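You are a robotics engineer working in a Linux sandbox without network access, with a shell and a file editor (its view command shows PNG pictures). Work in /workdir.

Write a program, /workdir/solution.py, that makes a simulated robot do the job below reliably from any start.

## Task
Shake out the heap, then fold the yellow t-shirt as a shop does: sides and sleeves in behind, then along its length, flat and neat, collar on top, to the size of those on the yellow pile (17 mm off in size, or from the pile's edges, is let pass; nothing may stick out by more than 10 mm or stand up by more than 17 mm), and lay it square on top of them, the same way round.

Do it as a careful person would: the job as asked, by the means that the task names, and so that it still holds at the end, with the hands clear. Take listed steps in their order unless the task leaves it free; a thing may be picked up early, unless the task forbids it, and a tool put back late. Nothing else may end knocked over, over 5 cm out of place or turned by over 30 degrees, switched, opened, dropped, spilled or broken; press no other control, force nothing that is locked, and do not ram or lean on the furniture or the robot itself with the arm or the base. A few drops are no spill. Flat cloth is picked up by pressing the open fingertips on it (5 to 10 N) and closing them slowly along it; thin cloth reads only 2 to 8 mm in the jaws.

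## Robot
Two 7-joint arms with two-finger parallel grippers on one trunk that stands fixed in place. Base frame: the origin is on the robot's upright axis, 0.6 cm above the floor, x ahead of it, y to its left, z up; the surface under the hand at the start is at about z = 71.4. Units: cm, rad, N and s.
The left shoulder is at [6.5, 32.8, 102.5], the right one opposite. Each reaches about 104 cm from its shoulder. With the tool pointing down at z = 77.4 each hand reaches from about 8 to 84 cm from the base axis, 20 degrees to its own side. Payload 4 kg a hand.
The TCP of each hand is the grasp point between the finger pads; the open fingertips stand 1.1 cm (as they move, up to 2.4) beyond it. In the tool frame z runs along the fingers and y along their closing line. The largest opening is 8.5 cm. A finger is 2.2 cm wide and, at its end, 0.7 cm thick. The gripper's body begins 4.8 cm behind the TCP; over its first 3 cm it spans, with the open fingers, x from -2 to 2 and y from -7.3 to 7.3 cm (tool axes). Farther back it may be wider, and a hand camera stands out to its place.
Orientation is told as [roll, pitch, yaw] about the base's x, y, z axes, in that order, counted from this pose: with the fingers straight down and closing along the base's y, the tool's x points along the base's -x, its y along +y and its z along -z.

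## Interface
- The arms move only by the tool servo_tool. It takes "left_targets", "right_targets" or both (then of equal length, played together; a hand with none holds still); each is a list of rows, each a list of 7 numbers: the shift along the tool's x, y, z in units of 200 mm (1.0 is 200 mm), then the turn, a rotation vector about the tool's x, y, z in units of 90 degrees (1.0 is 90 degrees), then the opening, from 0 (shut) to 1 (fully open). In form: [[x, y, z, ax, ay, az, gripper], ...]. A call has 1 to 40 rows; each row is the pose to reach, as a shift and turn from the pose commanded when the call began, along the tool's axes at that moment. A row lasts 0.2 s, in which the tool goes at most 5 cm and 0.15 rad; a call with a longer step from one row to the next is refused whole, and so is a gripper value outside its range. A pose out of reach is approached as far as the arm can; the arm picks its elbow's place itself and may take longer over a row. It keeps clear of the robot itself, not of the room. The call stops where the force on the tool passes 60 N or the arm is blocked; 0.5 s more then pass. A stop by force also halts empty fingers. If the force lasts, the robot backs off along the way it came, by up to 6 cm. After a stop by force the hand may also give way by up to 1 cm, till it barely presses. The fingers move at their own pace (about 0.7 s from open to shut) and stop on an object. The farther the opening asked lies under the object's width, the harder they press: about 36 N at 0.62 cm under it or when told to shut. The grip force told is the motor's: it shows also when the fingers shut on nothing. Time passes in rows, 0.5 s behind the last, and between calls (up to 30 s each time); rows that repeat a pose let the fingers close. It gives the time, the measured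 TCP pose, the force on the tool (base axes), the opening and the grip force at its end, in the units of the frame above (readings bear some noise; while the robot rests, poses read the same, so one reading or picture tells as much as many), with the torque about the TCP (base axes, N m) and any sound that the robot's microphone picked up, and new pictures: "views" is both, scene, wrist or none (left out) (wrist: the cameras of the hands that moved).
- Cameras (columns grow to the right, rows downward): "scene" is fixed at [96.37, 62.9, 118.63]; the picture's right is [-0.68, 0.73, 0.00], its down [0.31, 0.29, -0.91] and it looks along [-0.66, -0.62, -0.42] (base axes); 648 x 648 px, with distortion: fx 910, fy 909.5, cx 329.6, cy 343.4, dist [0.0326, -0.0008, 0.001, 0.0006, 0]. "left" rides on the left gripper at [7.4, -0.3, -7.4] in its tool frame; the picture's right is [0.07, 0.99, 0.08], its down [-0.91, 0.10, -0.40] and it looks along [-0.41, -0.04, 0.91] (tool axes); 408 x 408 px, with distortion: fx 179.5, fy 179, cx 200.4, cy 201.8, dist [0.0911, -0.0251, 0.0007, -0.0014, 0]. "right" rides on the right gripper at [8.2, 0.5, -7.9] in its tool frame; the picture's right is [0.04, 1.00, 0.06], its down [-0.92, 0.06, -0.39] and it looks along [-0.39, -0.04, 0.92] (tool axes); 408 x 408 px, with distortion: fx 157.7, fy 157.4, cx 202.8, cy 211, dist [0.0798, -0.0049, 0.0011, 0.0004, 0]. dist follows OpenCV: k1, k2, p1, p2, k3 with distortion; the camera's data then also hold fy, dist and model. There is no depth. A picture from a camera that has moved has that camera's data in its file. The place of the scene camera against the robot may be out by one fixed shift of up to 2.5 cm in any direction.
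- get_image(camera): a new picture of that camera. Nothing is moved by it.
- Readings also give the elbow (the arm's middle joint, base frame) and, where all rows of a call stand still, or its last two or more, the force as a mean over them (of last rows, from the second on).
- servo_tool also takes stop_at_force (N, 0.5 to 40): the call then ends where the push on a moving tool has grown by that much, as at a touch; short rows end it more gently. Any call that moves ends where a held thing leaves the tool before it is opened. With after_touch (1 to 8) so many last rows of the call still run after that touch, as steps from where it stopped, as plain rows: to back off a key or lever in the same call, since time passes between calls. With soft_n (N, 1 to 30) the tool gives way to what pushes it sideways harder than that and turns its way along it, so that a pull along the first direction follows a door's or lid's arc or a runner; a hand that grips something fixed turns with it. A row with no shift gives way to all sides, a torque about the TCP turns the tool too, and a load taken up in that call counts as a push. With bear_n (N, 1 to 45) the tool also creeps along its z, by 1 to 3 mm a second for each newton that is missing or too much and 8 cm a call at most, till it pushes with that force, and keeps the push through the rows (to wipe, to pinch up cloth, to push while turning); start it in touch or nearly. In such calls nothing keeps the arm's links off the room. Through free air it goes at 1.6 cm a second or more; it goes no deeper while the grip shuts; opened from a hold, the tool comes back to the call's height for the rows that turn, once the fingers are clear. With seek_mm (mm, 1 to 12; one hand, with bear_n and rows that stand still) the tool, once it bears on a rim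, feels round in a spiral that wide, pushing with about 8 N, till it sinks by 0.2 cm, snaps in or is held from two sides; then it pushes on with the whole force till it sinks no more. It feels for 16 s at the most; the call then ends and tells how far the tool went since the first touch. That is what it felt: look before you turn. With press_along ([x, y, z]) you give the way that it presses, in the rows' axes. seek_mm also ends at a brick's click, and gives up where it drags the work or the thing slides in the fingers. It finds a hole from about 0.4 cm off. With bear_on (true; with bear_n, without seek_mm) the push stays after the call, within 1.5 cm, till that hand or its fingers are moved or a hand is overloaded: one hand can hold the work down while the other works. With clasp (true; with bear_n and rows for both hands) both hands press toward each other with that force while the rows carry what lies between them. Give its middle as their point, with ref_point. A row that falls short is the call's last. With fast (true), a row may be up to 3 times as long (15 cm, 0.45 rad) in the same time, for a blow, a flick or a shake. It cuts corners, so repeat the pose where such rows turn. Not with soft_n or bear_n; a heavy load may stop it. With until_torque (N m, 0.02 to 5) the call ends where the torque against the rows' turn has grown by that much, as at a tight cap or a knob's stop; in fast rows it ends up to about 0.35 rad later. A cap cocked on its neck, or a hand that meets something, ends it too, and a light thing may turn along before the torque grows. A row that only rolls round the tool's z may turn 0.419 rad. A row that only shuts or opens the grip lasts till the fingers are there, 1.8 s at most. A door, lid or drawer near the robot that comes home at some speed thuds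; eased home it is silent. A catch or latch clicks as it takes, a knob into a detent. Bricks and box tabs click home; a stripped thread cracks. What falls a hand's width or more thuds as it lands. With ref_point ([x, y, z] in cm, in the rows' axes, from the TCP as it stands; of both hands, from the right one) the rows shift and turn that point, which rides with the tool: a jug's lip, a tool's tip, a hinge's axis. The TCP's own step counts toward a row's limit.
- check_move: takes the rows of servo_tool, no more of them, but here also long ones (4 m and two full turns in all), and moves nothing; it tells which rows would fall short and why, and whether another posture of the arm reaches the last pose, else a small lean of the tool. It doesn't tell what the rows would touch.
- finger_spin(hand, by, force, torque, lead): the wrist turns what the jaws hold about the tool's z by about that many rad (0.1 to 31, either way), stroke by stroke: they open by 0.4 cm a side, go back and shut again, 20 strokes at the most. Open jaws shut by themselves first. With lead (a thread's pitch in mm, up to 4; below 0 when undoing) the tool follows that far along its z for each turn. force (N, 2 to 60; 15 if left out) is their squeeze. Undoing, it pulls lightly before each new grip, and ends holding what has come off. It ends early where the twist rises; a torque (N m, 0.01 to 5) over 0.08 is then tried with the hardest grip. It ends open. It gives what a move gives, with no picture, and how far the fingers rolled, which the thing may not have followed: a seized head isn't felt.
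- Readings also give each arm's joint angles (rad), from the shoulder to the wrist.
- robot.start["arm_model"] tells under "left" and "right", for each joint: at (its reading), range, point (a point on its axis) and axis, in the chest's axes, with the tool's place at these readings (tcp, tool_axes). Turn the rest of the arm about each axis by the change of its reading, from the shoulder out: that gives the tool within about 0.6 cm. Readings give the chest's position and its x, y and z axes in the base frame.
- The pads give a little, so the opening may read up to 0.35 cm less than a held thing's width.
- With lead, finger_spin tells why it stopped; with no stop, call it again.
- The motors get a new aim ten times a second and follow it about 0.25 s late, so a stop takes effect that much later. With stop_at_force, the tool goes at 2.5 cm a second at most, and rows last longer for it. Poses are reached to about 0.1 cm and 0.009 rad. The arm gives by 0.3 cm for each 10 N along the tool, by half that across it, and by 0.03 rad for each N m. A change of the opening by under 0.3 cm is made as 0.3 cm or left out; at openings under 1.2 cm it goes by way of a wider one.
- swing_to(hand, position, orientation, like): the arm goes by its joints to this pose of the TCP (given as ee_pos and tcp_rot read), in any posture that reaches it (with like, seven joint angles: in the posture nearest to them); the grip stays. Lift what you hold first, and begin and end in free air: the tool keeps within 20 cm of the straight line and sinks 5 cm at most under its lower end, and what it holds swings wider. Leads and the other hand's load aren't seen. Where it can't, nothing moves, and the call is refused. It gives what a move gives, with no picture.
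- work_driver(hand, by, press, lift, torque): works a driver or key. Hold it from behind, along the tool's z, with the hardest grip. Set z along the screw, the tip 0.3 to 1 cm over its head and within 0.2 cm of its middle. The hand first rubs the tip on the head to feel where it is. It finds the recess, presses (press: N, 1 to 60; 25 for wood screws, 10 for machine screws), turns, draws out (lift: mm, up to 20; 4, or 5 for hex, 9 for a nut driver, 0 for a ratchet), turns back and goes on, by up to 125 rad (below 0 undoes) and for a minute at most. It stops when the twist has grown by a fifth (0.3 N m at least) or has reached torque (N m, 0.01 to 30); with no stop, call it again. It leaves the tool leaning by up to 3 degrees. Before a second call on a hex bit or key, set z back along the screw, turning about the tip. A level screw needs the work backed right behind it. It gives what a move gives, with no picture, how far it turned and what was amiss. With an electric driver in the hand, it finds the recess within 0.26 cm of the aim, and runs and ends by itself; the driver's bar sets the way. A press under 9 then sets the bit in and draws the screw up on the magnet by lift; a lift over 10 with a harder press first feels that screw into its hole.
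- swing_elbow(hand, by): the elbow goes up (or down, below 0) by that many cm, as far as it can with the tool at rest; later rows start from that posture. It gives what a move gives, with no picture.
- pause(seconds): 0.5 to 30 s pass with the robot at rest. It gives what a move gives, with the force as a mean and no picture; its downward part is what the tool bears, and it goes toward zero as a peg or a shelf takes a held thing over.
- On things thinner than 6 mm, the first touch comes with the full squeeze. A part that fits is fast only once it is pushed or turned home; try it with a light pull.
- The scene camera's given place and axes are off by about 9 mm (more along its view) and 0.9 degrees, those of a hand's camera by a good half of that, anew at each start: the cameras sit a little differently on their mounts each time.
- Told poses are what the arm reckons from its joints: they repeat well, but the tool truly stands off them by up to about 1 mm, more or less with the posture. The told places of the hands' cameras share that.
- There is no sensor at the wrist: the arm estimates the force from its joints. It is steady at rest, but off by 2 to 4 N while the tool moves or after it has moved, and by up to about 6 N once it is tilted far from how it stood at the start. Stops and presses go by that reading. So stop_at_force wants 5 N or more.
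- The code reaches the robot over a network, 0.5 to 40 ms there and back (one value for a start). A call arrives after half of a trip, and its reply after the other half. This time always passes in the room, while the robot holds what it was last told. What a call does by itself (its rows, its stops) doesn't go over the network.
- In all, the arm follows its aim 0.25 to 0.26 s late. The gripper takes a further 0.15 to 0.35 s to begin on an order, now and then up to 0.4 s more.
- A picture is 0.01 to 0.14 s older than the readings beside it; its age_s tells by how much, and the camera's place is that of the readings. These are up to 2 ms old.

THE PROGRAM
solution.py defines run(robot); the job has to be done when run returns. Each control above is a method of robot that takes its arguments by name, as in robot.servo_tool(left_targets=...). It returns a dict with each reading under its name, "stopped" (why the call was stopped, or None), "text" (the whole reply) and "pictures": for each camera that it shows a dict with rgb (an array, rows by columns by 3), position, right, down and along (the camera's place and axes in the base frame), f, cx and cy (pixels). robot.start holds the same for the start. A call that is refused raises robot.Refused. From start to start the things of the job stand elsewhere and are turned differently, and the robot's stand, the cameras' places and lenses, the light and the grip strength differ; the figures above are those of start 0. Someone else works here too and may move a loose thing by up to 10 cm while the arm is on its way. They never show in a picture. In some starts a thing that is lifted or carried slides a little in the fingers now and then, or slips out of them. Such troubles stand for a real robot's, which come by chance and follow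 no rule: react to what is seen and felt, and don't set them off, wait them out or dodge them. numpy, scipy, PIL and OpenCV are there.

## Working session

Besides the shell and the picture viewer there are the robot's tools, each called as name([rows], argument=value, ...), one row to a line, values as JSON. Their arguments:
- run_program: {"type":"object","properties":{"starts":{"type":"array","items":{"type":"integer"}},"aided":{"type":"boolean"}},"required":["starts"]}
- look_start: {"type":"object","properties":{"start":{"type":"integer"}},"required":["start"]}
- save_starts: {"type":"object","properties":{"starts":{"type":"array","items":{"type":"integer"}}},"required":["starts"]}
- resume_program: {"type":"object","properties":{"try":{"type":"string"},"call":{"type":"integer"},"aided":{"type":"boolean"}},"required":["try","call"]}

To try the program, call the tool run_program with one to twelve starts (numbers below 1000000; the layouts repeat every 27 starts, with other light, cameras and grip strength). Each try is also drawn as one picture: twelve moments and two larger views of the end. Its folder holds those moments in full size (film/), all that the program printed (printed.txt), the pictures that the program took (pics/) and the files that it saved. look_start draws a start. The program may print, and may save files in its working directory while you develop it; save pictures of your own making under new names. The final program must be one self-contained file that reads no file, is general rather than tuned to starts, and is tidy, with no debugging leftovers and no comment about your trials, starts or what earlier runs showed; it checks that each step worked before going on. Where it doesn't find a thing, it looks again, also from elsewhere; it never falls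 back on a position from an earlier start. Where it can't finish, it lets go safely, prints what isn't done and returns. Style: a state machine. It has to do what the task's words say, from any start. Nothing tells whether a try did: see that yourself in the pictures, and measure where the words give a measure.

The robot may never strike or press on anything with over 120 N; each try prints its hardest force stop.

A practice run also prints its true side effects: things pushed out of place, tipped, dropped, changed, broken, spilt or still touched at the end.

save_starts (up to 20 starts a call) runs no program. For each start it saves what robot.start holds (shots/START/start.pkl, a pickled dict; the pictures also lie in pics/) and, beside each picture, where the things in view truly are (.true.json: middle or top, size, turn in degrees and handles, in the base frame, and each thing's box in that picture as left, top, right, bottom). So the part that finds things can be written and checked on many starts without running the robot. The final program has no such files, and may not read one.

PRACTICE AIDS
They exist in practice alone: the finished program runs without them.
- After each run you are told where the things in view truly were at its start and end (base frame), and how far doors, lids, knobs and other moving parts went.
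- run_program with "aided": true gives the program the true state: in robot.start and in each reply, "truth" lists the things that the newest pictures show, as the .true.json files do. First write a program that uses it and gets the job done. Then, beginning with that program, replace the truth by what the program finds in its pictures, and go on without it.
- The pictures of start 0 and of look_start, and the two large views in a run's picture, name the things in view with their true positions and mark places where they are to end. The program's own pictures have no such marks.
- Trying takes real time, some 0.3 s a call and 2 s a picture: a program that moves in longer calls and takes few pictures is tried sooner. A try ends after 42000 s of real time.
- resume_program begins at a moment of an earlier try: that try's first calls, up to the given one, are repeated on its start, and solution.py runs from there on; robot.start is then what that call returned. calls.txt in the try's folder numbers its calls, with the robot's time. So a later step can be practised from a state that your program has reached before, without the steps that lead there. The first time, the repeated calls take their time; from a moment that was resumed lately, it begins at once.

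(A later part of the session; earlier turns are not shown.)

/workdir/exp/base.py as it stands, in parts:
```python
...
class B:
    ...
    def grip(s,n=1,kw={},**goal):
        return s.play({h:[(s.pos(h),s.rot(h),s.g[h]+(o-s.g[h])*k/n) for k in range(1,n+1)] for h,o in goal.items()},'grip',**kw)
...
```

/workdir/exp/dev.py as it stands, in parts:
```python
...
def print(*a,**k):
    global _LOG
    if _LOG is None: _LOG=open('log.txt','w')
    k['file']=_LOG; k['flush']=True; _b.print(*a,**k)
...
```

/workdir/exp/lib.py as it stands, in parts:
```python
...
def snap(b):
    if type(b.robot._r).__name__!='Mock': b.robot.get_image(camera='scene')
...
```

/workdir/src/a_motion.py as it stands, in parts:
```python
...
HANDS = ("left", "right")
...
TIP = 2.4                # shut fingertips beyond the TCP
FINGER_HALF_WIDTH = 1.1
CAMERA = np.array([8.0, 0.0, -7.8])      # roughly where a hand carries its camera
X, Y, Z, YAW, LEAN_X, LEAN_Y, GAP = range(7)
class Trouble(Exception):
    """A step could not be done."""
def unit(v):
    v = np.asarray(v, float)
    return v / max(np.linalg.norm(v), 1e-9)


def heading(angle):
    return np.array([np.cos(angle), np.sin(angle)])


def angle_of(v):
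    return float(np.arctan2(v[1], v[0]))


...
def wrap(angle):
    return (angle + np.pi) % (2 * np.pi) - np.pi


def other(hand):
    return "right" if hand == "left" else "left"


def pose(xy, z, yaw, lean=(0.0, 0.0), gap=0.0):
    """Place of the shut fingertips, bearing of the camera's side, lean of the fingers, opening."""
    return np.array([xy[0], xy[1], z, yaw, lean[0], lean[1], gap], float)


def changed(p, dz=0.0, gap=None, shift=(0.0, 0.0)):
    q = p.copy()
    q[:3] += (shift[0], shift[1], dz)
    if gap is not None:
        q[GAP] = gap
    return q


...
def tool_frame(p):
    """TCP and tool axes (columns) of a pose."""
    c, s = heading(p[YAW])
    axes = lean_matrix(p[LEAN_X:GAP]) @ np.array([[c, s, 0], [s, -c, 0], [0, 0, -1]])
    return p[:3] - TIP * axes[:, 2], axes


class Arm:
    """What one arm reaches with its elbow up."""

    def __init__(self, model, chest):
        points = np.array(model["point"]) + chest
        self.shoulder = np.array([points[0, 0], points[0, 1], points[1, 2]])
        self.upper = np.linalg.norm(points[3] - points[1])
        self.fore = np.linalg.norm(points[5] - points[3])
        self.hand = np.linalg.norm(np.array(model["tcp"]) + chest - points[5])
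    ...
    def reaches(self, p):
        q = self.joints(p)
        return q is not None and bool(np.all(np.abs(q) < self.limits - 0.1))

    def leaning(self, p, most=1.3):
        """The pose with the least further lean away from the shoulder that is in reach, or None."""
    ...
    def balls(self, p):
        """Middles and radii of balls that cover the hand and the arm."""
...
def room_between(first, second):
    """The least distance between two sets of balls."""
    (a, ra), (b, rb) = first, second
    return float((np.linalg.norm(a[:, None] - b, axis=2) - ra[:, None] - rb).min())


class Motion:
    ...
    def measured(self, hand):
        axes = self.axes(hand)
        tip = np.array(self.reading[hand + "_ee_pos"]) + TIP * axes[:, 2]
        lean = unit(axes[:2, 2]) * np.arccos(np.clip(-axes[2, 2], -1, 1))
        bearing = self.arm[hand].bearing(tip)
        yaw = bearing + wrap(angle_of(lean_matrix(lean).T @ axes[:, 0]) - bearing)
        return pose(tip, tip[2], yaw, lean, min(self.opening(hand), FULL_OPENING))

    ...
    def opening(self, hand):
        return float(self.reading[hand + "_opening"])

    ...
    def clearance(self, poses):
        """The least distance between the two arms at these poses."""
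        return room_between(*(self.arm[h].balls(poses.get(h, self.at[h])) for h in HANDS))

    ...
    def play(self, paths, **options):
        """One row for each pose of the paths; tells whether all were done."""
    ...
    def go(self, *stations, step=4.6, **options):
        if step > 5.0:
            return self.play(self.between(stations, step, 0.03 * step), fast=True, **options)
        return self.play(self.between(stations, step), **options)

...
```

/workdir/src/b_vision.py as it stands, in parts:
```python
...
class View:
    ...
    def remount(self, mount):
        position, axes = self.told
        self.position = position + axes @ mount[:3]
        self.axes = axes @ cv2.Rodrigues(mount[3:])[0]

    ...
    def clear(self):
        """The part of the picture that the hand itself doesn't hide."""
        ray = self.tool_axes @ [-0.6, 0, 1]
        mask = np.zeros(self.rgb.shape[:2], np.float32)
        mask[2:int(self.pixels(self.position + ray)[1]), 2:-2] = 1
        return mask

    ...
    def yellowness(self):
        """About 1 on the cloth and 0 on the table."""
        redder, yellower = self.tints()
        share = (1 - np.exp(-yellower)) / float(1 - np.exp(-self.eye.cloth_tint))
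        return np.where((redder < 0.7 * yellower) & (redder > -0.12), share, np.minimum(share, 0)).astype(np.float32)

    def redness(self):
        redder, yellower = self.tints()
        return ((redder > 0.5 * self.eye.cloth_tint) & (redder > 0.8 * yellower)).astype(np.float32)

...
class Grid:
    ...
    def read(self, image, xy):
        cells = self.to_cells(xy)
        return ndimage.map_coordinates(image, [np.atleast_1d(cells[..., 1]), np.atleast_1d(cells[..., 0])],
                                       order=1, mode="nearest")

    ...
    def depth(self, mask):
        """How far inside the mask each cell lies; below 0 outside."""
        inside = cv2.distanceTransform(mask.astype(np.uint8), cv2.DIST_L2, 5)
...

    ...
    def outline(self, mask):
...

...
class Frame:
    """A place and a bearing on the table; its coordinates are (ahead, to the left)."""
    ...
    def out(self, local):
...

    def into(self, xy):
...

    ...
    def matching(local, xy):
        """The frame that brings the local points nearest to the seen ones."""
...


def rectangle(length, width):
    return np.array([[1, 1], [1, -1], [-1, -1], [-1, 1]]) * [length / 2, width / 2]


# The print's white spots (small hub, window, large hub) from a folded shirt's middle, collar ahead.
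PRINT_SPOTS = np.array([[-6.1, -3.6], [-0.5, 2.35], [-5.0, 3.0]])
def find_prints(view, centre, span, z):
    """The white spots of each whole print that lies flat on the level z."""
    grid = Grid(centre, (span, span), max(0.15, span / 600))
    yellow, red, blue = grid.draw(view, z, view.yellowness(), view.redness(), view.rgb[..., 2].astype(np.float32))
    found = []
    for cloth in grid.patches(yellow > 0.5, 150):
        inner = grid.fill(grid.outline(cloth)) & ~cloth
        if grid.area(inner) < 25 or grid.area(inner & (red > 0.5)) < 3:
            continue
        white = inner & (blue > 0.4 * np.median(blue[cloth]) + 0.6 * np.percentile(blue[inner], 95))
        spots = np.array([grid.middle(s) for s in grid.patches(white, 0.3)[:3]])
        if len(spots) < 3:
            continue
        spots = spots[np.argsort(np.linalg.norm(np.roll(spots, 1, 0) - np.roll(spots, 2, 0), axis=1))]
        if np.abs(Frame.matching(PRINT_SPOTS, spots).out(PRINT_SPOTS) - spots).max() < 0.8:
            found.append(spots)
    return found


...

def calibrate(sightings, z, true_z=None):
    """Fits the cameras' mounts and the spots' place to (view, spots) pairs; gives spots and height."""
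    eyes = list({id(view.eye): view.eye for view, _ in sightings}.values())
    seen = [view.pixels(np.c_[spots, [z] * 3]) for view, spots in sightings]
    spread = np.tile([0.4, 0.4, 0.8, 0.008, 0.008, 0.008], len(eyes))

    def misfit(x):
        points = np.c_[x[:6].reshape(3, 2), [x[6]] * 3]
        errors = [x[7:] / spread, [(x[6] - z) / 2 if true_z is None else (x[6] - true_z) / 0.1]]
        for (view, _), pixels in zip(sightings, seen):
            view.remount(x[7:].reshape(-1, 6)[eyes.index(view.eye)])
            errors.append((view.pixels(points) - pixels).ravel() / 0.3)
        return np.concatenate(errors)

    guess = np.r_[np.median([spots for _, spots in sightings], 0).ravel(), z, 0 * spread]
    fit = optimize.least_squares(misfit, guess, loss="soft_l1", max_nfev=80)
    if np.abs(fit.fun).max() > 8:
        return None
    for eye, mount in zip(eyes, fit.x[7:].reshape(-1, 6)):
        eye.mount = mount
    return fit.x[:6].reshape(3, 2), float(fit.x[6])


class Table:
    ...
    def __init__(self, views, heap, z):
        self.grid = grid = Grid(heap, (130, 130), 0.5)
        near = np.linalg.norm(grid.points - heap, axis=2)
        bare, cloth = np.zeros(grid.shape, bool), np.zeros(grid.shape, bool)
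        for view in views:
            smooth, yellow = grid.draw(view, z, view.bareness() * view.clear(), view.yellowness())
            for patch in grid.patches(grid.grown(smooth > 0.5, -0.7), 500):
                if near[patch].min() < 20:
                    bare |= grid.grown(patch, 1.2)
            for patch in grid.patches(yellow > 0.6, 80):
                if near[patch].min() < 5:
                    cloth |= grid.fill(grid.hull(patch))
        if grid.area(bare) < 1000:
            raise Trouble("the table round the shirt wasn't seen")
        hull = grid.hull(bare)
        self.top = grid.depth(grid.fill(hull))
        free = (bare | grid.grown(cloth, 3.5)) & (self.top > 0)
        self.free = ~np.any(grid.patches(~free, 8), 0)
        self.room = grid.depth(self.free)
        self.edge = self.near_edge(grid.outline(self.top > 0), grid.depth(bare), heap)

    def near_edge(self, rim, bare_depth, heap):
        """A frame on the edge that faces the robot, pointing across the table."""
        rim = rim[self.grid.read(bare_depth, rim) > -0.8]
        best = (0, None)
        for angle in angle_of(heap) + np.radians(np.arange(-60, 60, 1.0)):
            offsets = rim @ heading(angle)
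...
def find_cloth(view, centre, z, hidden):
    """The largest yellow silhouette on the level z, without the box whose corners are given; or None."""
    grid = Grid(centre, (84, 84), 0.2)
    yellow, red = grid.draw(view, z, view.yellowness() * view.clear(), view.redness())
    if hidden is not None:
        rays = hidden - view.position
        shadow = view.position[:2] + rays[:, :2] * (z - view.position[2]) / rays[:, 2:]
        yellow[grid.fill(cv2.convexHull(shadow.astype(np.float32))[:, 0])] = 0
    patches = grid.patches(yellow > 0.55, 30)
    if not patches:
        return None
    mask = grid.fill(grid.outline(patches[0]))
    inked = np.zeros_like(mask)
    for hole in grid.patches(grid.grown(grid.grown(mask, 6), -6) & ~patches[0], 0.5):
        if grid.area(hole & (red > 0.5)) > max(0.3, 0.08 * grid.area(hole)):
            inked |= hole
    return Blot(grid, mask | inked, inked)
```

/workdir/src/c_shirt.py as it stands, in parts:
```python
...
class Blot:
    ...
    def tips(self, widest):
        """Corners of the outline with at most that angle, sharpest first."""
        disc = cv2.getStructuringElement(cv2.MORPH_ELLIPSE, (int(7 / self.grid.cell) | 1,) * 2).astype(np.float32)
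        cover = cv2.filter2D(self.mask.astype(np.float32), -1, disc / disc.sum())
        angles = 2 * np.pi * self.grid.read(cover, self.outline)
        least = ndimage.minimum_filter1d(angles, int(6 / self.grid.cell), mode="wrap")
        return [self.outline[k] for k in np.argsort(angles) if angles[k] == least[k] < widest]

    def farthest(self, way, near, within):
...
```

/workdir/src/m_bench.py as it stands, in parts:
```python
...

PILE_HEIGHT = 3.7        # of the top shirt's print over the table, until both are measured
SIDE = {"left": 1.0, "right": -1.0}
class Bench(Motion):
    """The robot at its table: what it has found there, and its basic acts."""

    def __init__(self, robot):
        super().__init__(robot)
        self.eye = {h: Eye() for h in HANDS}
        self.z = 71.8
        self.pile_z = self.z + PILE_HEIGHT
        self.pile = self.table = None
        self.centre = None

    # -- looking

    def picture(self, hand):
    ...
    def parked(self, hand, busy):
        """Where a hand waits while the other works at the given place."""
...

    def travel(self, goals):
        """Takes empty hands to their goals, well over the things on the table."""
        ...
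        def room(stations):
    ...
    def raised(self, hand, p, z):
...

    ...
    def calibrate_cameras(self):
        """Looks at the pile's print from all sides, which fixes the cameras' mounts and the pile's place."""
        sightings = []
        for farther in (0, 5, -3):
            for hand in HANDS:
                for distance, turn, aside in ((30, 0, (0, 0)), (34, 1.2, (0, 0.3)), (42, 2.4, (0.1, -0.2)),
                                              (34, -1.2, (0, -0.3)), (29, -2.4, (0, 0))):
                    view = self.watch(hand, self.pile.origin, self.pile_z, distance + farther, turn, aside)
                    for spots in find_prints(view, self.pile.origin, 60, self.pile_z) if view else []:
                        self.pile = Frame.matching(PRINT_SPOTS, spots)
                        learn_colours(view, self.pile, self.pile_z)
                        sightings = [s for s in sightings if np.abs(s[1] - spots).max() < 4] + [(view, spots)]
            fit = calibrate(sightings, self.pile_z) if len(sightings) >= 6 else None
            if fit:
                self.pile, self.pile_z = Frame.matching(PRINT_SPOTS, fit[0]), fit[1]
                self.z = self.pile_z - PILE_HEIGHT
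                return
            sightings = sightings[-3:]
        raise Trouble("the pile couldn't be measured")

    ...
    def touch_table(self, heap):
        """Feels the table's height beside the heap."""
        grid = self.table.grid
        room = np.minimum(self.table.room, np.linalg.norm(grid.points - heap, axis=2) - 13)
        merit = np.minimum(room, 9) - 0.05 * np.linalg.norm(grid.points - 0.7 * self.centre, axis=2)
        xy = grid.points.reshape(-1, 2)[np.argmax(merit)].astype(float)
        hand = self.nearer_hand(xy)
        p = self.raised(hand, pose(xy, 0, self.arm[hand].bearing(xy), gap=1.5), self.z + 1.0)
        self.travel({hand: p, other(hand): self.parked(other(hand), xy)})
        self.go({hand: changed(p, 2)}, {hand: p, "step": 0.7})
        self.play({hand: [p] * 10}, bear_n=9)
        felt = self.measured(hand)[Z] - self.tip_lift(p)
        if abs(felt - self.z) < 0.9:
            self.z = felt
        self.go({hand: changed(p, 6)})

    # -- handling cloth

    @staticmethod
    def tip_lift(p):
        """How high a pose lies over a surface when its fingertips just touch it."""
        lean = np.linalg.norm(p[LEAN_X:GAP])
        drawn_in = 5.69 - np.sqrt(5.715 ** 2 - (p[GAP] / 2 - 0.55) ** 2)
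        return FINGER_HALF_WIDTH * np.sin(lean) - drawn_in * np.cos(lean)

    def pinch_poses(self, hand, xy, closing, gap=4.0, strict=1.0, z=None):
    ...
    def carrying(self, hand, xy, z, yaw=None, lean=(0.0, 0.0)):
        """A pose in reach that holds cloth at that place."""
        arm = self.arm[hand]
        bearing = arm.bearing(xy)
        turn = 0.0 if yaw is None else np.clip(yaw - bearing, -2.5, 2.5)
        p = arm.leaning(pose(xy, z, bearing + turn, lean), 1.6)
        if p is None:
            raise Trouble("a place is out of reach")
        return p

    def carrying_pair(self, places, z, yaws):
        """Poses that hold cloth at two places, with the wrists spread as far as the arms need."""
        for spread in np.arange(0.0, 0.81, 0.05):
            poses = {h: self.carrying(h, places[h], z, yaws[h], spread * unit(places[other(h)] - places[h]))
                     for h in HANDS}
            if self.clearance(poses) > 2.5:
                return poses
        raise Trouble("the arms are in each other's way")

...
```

View /workdir/view/a.png

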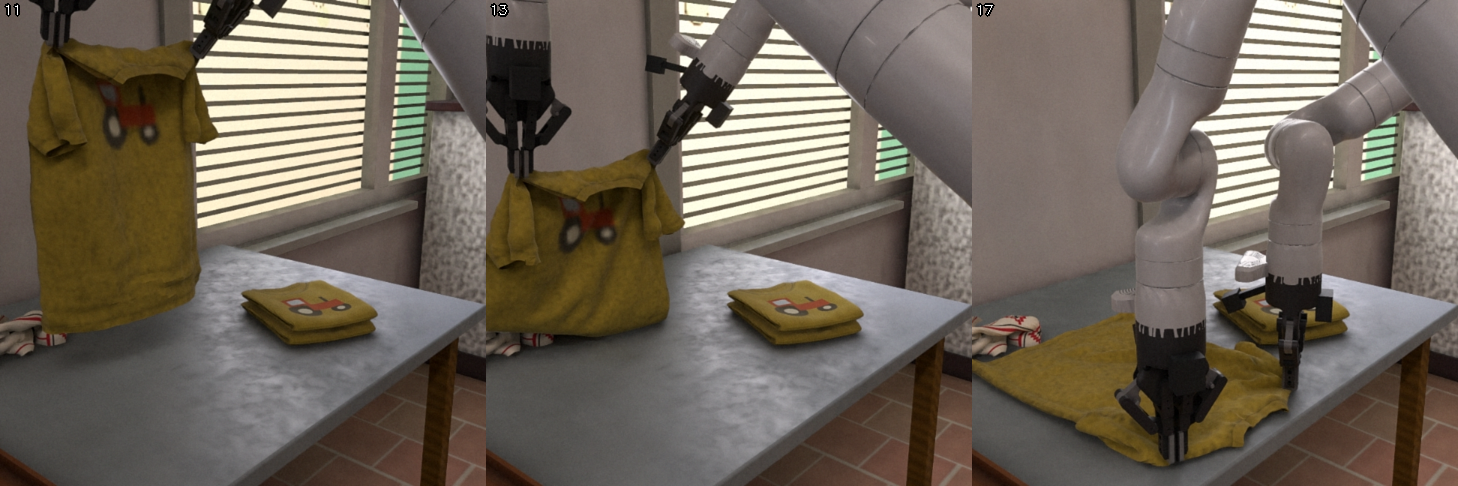

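```bash
cd /workdir && mkdir -p old && cp -r src exp old/ && python3 - <<'EOF'
import re
p='src/m_bench.py'; s=open(p).read()
s=s[:s.index('\n    # -- handling cloth')]
s=s.replace('''"""The robot at its table: what it has found there, and its basic acts."""''','''"""The robot at its table, and what it has found there."""''')
s=s.replace("PILE_HEIGHT = 3.7        # of the top shirt's print over the table, until both are measured","PILE_HEIGHT = 3.6        # of the top shirt's print over the table, until both are measured")
s=s.replace("        self.centre = None\n\n    # -- looking\n","        self.centre = None\n        self.sightings = []\n")
s=s.replace("                self.z = self.pile_z - PILE_HEIGHT\n","                self.z, self.sightings = self.pile_z - PILE_HEIGHT, sightings\n")
s=s.replace('''        felt = self.measured(hand)[Z] - self.tip_lift(p)
        if abs(felt - self.z) < 0.9:
            self.z = felt
        self.go({hand: changed(p, 6)})
''','''        felt = fingertips(self.measured(hand))[:, 2].min()
        self.go({hand: changed(p, 6)})
        if abs(felt - self.z) < 1.0:
            self.z = felt
            fit = calibrate(self.sightings, self.pile_z, felt + PILE_HEIGHT)
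            if fit:
                self.pile, self.pile_z = Frame.matching(PRINT_SPOTS, fit[0]), fit[1]
''')
s=s.replace('''                        sightings = [s for s in sightings if np.abs(s[1] - spots).max() < 4] + [(view, spots)]
''','''                        sightings = [s for s in sightings if np.abs(s.spots - spots).max() < 4]
                        sightings.append(Sighting(view, spots, view.pixels(np.c_[spots, [self.pile_z] * 3])))
''')
open(p,'w').write(s)

p='src/b_vision.py'; s=open(p).read()
a=s.index('def calibrate('); b=s.index('    fit = optimize.least_squares(misfit')
s=s[:a]+'''Sighting = namedtuple("Sighting", "view spots pixels")


def calibrate(sightings, z, felt_z=None):
    """Fits the cameras' mounts and the spots' place to the sightings; gives the spots and their height."""
    eyes = list(dict.fromkeys(s.view.eye for s in sightings))
    spread = np.tile([0.4, 0.4, 0.8, 0.008, 0.008, 0.008], len(eyes))

    def misfit(x):
        points = np.c_[x[:6].reshape(3, 2), [x[6]] * 3]
        errors = [x[7:] / spread, [(x[6] - z) / 2 if felt_z is None else (x[6] - felt_z) / 0.1]]
        for view, _, pixels in sightings:
            view.remount(x[7:].reshape(-1, 6)[eyes.index(view.eye)])
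            errors.append((view.pixels(points) - pixels).ravel() / 0.3)
        return np.concatenate(errors)

    guess = np.r_[np.median([s.spots for s in sightings], 0).ravel(), z, 0 * spread]
'''+s[b:]
s=s.replace('''        self.edge = self.near_edge(grid.outline(self.top > 0), grid.depth(bare), heap)
''','''        self.edge = self.near_edge(grid.outline(self.top > 0), grid.depth(bare), heap)
        self.clear = grid.depth(self.free | (self.edge.into(grid.points)[..., 0] < 2.5))

    def off_things(self, xy):
        """How far these places lie from the other things."""
        return self.grid.read(self.clear, xy)
''')
s=s.replace("view.yellowness() * view.clear(), view.redness())\n    if hidden","view.yellowness(), view.redness())\n    if hidden")
open(p,'w').write(s)

p='src/a_motion.py'; s=open(p).read()
s=s.replace("FINGER_HALF_WIDTH = 1.1\n","")
s=s.replace('''class Arm:''','''def fingertips(p):
    """The outer corners of both fingertips, which draw back as they open."""
    drawn_back = 5.69 - np.sqrt(5.715 ** 2 - (p[GAP] / 2 - 0.55) ** 2)
    return p[:3] + np.c_[rectangle(2.2, p[GAP] + 1.4), [-drawn_back] * 4] @ tool_frame(p)[1].T


def set_down(p, z):
    """The pose moved up or down till its lowest fingertip is at the level z."""
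    return changed(p, z - fingertips(p)[:, 2].min())


class Arm:''')
s=s.replace('''def other(hand)''','''def rectangle(length, width):
    return np.array([[1, 1], [1, -1], [-1, -1], [-1, 1]]) * [length / 2, width / 2]


def other(hand)''')
open(p,'w').write(s)
p='src/b_vision.py'; s=open(p).read()
s=s.replace('''def rectangle(length, width):
    return np.array([[1, 1], [1, -1], [-1, -1], [-1, 1]]) * [length / 2, width / 2]


''','')
open(p,'w').write(s)

p='src/c_shirt.py'; s=open(p).read()
s=s.replace('''        least = ndimage.minimum_filter1d(angles, int(6 / self.grid.cell), mode="wrap")
        return [self.outline[k] for k in np.argsort(angles) if angles[k] == least[k] < widest]
''','''        found = []
        for xy in self.outline[np.argsort(angles)][:np.count_nonzero(angles < widest)]:
            if all(np.linalg.norm(xy - tip) > 5 for tip in found):
                found.append(xy)
        return found
''')
s+='''
    def border(self, frame, lo, hi):
        """How far the cloth reaches ahead in the frame, at each cm from lo to hi across it."""
        local = frame.into(self.outline)
        marks = np.linspace(lo, hi, int(abs(hi - lo)) + 1)
        reach = [local[np.abs(local[:, 1] - m) < 0.3, 0].max(initial=-99.0) for m in marks]
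        return np.c_[reach, marks]
'''
open(p,'w').write(s)
EOF
cat > src/n_hands.py <<'EOF'


# ---------------------------------------------------------------- handling cloth

# Where the inner fingertip comes down, the way from there into the cloth, the opening,
# how much the closing direction matters, and how thick the cloth lies there.
Grip = namedtuple("Grip", "xy inward gap strict thick", defaults=(1.0, 0.0))

# Where a held point goes and how high over the table, how far the cloth has been turned
# by then, and how far it has been turned over (0.5 while it hangs).
Stop = namedtuple("Stop", "xy height turn over", defaults=(0.0, 0.5))

MOST_LEAN = 1.05
MOST_TURN = 2.7


class Hands(Bench):
    """Plans and plays pinches, and the ways that the pinched cloth is carried."""

    def body_height(self, hand, p):
        middles, radii = self.arm[hand].balls(p)
        return (middles[2:, 2] - radii[2:]).min() - self.z

    def crowding(self, hand, p, height):
        """How far the hand's body reaches into other things, if these are that high."""
        middles, radii = (part[2:12] for part in self.arm[hand].balls(p))
        over = np.maximum(middles[:, 2] - self.z - height, 0)
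        aside = np.maximum(self.table.off_things(middles[:, :2]), 0)
        return max(0.0, (radii - np.hypot(over, aside)).max())

    def pinches(self, hand, grip, floor=0.0):
        """(cost, pose, closing direction) of the ways to take a grip, cheapest first."""
        arm, found = self.arm[hand], []
        bearing = arm.bearing(grip.xy)
        for off, side in product(np.radians(np.arange(-75, 76, 15)), (1, -1)):
            closing = heading(angle_of(grip.inward) + off)
            turn = wrap(angle_of(closing) + side * np.pi / 2 - bearing)
            for leans in (np.arange(0, 0.25, 0.05), np.arange(0.25, MOST_LEAN + 0.01, 0.05),
                          -np.arange(0.25, 0.65, 0.05)) if abs(turn) < MOST_TURN else ():
                for lean in leans:
                    tilt = lean * heading(bearing + turn) + grip.thick / grip.gap * closing
                    p = pose(grip.xy - closing * grip.gap / 2, self.z + floor + np.sin(abs(lean)), bearing + turn,
                             tilt, grip.gap)
                    if arm.reaches(p) and arm.reaches(changed(p, 3)):
                        found.append((grip.strict * off ** 2 + lean ** 2 + 0.02 * turn ** 2,
                                      set_down(p, self.z + floor), closing))
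                        break
        if not floor:
            found = [(cost + 0.03 * self.crowding(hand, p, 10.0), p, closing) for cost, p, closing in found
                     if self.table.off_things(fingertips(p)[:, :2]).min() > 0.3 and self.table.edge.into(p[:2])[0] > 0.3
                     and self.crowding(hand, p, 4.0) < 0.3 and self.body_height(hand, p) > 0]
        return sorted(found, key=lambda f: f[0])

    def holding(self, hand, stop, yaw, lean):
        """A pose in reach that holds cloth at the stop, or None."""
        arm = self.arm[hand]
        if abs(yaw - arm.bearing(stop.xy)) > MOST_TURN:
            return None
        p = arm.leaning(pose(stop.xy, self.z + stop.height, yaw, lean), 1.6)
        if p is None:
            return None
        p = changed(set_down(changed(p, gap=1.5), p[Z]), gap=0.0)
        return p if self.body_height(hand, p) > min(stop.height - 1.0, 5.0) else None

    def carries(self, hand, grip, course, toward, beside):
        """(cost, poses, balls) of the ways to take a grip and carry it along the course.

        The hand turns so that its pads lie along the cloth while that hangs; `toward` points from
        the grips into the cloth, and `beside` is the other hand's course.
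        """
        leans = [np.zeros(2)] * len(course)
        if beside:
            gaps = [b.xy - a.xy for a, b in zip(course, beside)]
            leans = [unit(g) * np.clip(0.035 * (27 - np.linalg.norm(g)), 0, 0.5) for g in gaps]
        trials = []
        for cost, p, closing in self.pinches(hand, grip):
            twist = -2 * wrap(angle_of(closing) - angle_of(toward))
            trials += [(cost + V['twist'] * (twist * (1 - share)) ** 2 - 1e-3 * (1 - share), p, twist * share)
                       for share in ((1.0, 0.7, 0.35, 0.0) if abs(twist) > 0.6 else (1.0,))]
        found = []
        for cost, p, twist in sorted(trials, key=lambda t: t[0]):
            path = [p]
            for stop, lean in zip(course, leans):
                path.append(self.holding(hand, stop, p[YAW] + stop.turn + stop.over * twist, lean))
                if path[-1] is None:
                    break
            else:
                halfway = [(a + b) / 2 for a, b in zip(path, path[1:])]
                over = self.raised(hand, p, self.z + 16)
                found.append((cost, path, [self.arm[hand].balls(q) for q in path + halfway + [over]]))
                if len(found) >= (40 if beside else 1):
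                    break
        return found

    def plan(self, grips, courses, toward, hands=None):
        """The poses, from the pinch on, of the hands that best take these grips along their courses; or None."""
        options = []
        for order in [hands] if hands else permutations(HANDS, len(grips)):
            ways = [self.carries(h, grips[k], courses[k], toward, courses[1 - k] if len(grips) > 1 else None)
                    for k, h in enumerate(order)]
            far = sum(np.linalg.norm(g.xy - self.arm[h].shoulder[:2]) for g, h in zip(grips, order))
            options += [(sum(w[0] for w in choice) + 0.002 * far, order, choice) for choice in product(*ways)]
        for cost, order, choice in sorted(options, key=lambda o: o[0]):
            if len(choice) == 1 or all(room_between(*balls) > 1.5 for balls in zip(choice[0][2], choice[1][2])):
                print('PLAN %.2f' % cost, *[(h, w[1][0], w[1][-1]) for h, w in zip(order, choice)])  #DEV
                return {h: w[1] for h, w in zip(order, choice)}
        return None

    def grip_at(self, tip, inward, bite, strict=1.0, thick=0.0):
        """A grip on a corner or edge, deeper in where other things or the table's edge leave no room."""
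        gap = bite + 1.2
        for deeper in np.arange(0.0, 6.0, 0.5):
            xy = tip + (bite + deeper) * inward
            if self.table.off_things(xy - (gap + 0.7) * inward)[0] > 1.0 \
                    and self.table.edge.into(xy - gap / 2 * inward)[0] > 0.5:
                break
        return Grip(xy, inward, gap, strict, thick)

    def pinch(self, poses, park=True):
        """Presses the open fingertips on the cloth and shuts them along it."""
        idle = {h: self.parked(h, self.centre) for h in HANDS if park and h not in poses}
        self.travel({**idle, **poses})
        above = {}
        for h, p in poses.items():
            along = tool_frame(p)[1][:, 2]
            above[h] = changed(p, 0.8, shift=0.6 * along[:2] / along[2])
        self.carry({h: changed(p, 2.2) for h, p in above.items()}, {"step": 1.1, **above}, empty=True)
        self.play({h: [p] * 5 for h, p in above.items()}, bear_n=7)
        self.play({h: [changed(self.at[h], gap=p[GAP] * share) for share in (0.65, 0.3, 0.0)]
                   for h, p in poses.items()})
        snap(self)  #DEV
        if not all(self.holds(h) for h in poses):
            raise Trouble("a pinch took no cloth")

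    def holds(self, hand):
        return self.at[hand][GAP] == 0 and self.opening(hand) > 0.06

    def carry(self, *stations, step=4.6, empty=False):
        """Goes through the stations, and checks that the hands got there with what they hold."""
        arrived = self.go(*stations, step=step)
        if not empty and not all(self.holds(h) for h in HANDS if h in stations[-1]):
            raise Trouble("the cloth slipped out of a hand")
        off = max(np.linalg.norm(self.at[h][:3] - stations[-1][h][:3]) for h in HANDS if h in stations[-1])
        if not arrived and off > 1.5:
            raise Trouble("a hand didn't get to its place")

    def follow(self, paths, first, last=None, step=4.6):
        stations = [dict(zip(paths, poses)) for poses in zip(*paths.values())]
        self.carry(*stations[first:last], step=step)
        snap(self)  #DEV

    def let_go(self, *hands, gap=4.5):
        self.play({h: [changed(self.at[h], gap=gap)] for h in hands})

    def wipe_off(self, ways, length):
        """Opens a little and strokes the pinched cloth flat, each hand along its way."""
        self.let_go(*ways, gap=V['open'])
        ends = {h: self.raised(h, changed(self.at[h], shift=length * way), self.at[h][Z]) for h, way in ways.items()}
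        self.go({"step": 1.0, **ends}, {"step": 2.0, **{h: self.raised(h, p, p[Z] + 4) for h, p in ends.items()}})
        snap(self)  #DEV

    def carrying(self, hand, xy, height, yaw=None, lean=(0.0, 0.0)):
        """A pose in reach that holds cloth high over a place."""
        arm = self.arm[hand]
        bearing = arm.bearing(xy)
        turn = 0.0 if yaw is None else np.clip(yaw - bearing, -2.5, 2.5)
        p = arm.leaning(pose(xy, self.z + height, bearing + turn, lean), 1.6)
        if p is None:
            raise Trouble("a place is out of reach")
        return p

    def carrying_pair(self, frame, width, height, yaws):
        """Poses that hold cloth left and right of a frame, with the wrists spread as far as the arms need."""
        for spread in np.arange(0.0, 0.81, 0.05):
            poses = {h: self.carrying(h, frame.out((0, SIDE[h] * width / 2)), height, yaws[h],
                                      -SIDE[h] * spread * frame.left) for h in HANDS}
            if self.clearance(poses) > 2.5:
                return poses
        raise Trouble("the arms are in each other's way")

    def shake(self, *hands, by=9.0, times=2):
        self.play({h: [changed(self.at[h], dz) for dz in (-by, 0) * times + (0,)] for h in hands}, fast=True)
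EOF
```

```text
(no output)
```

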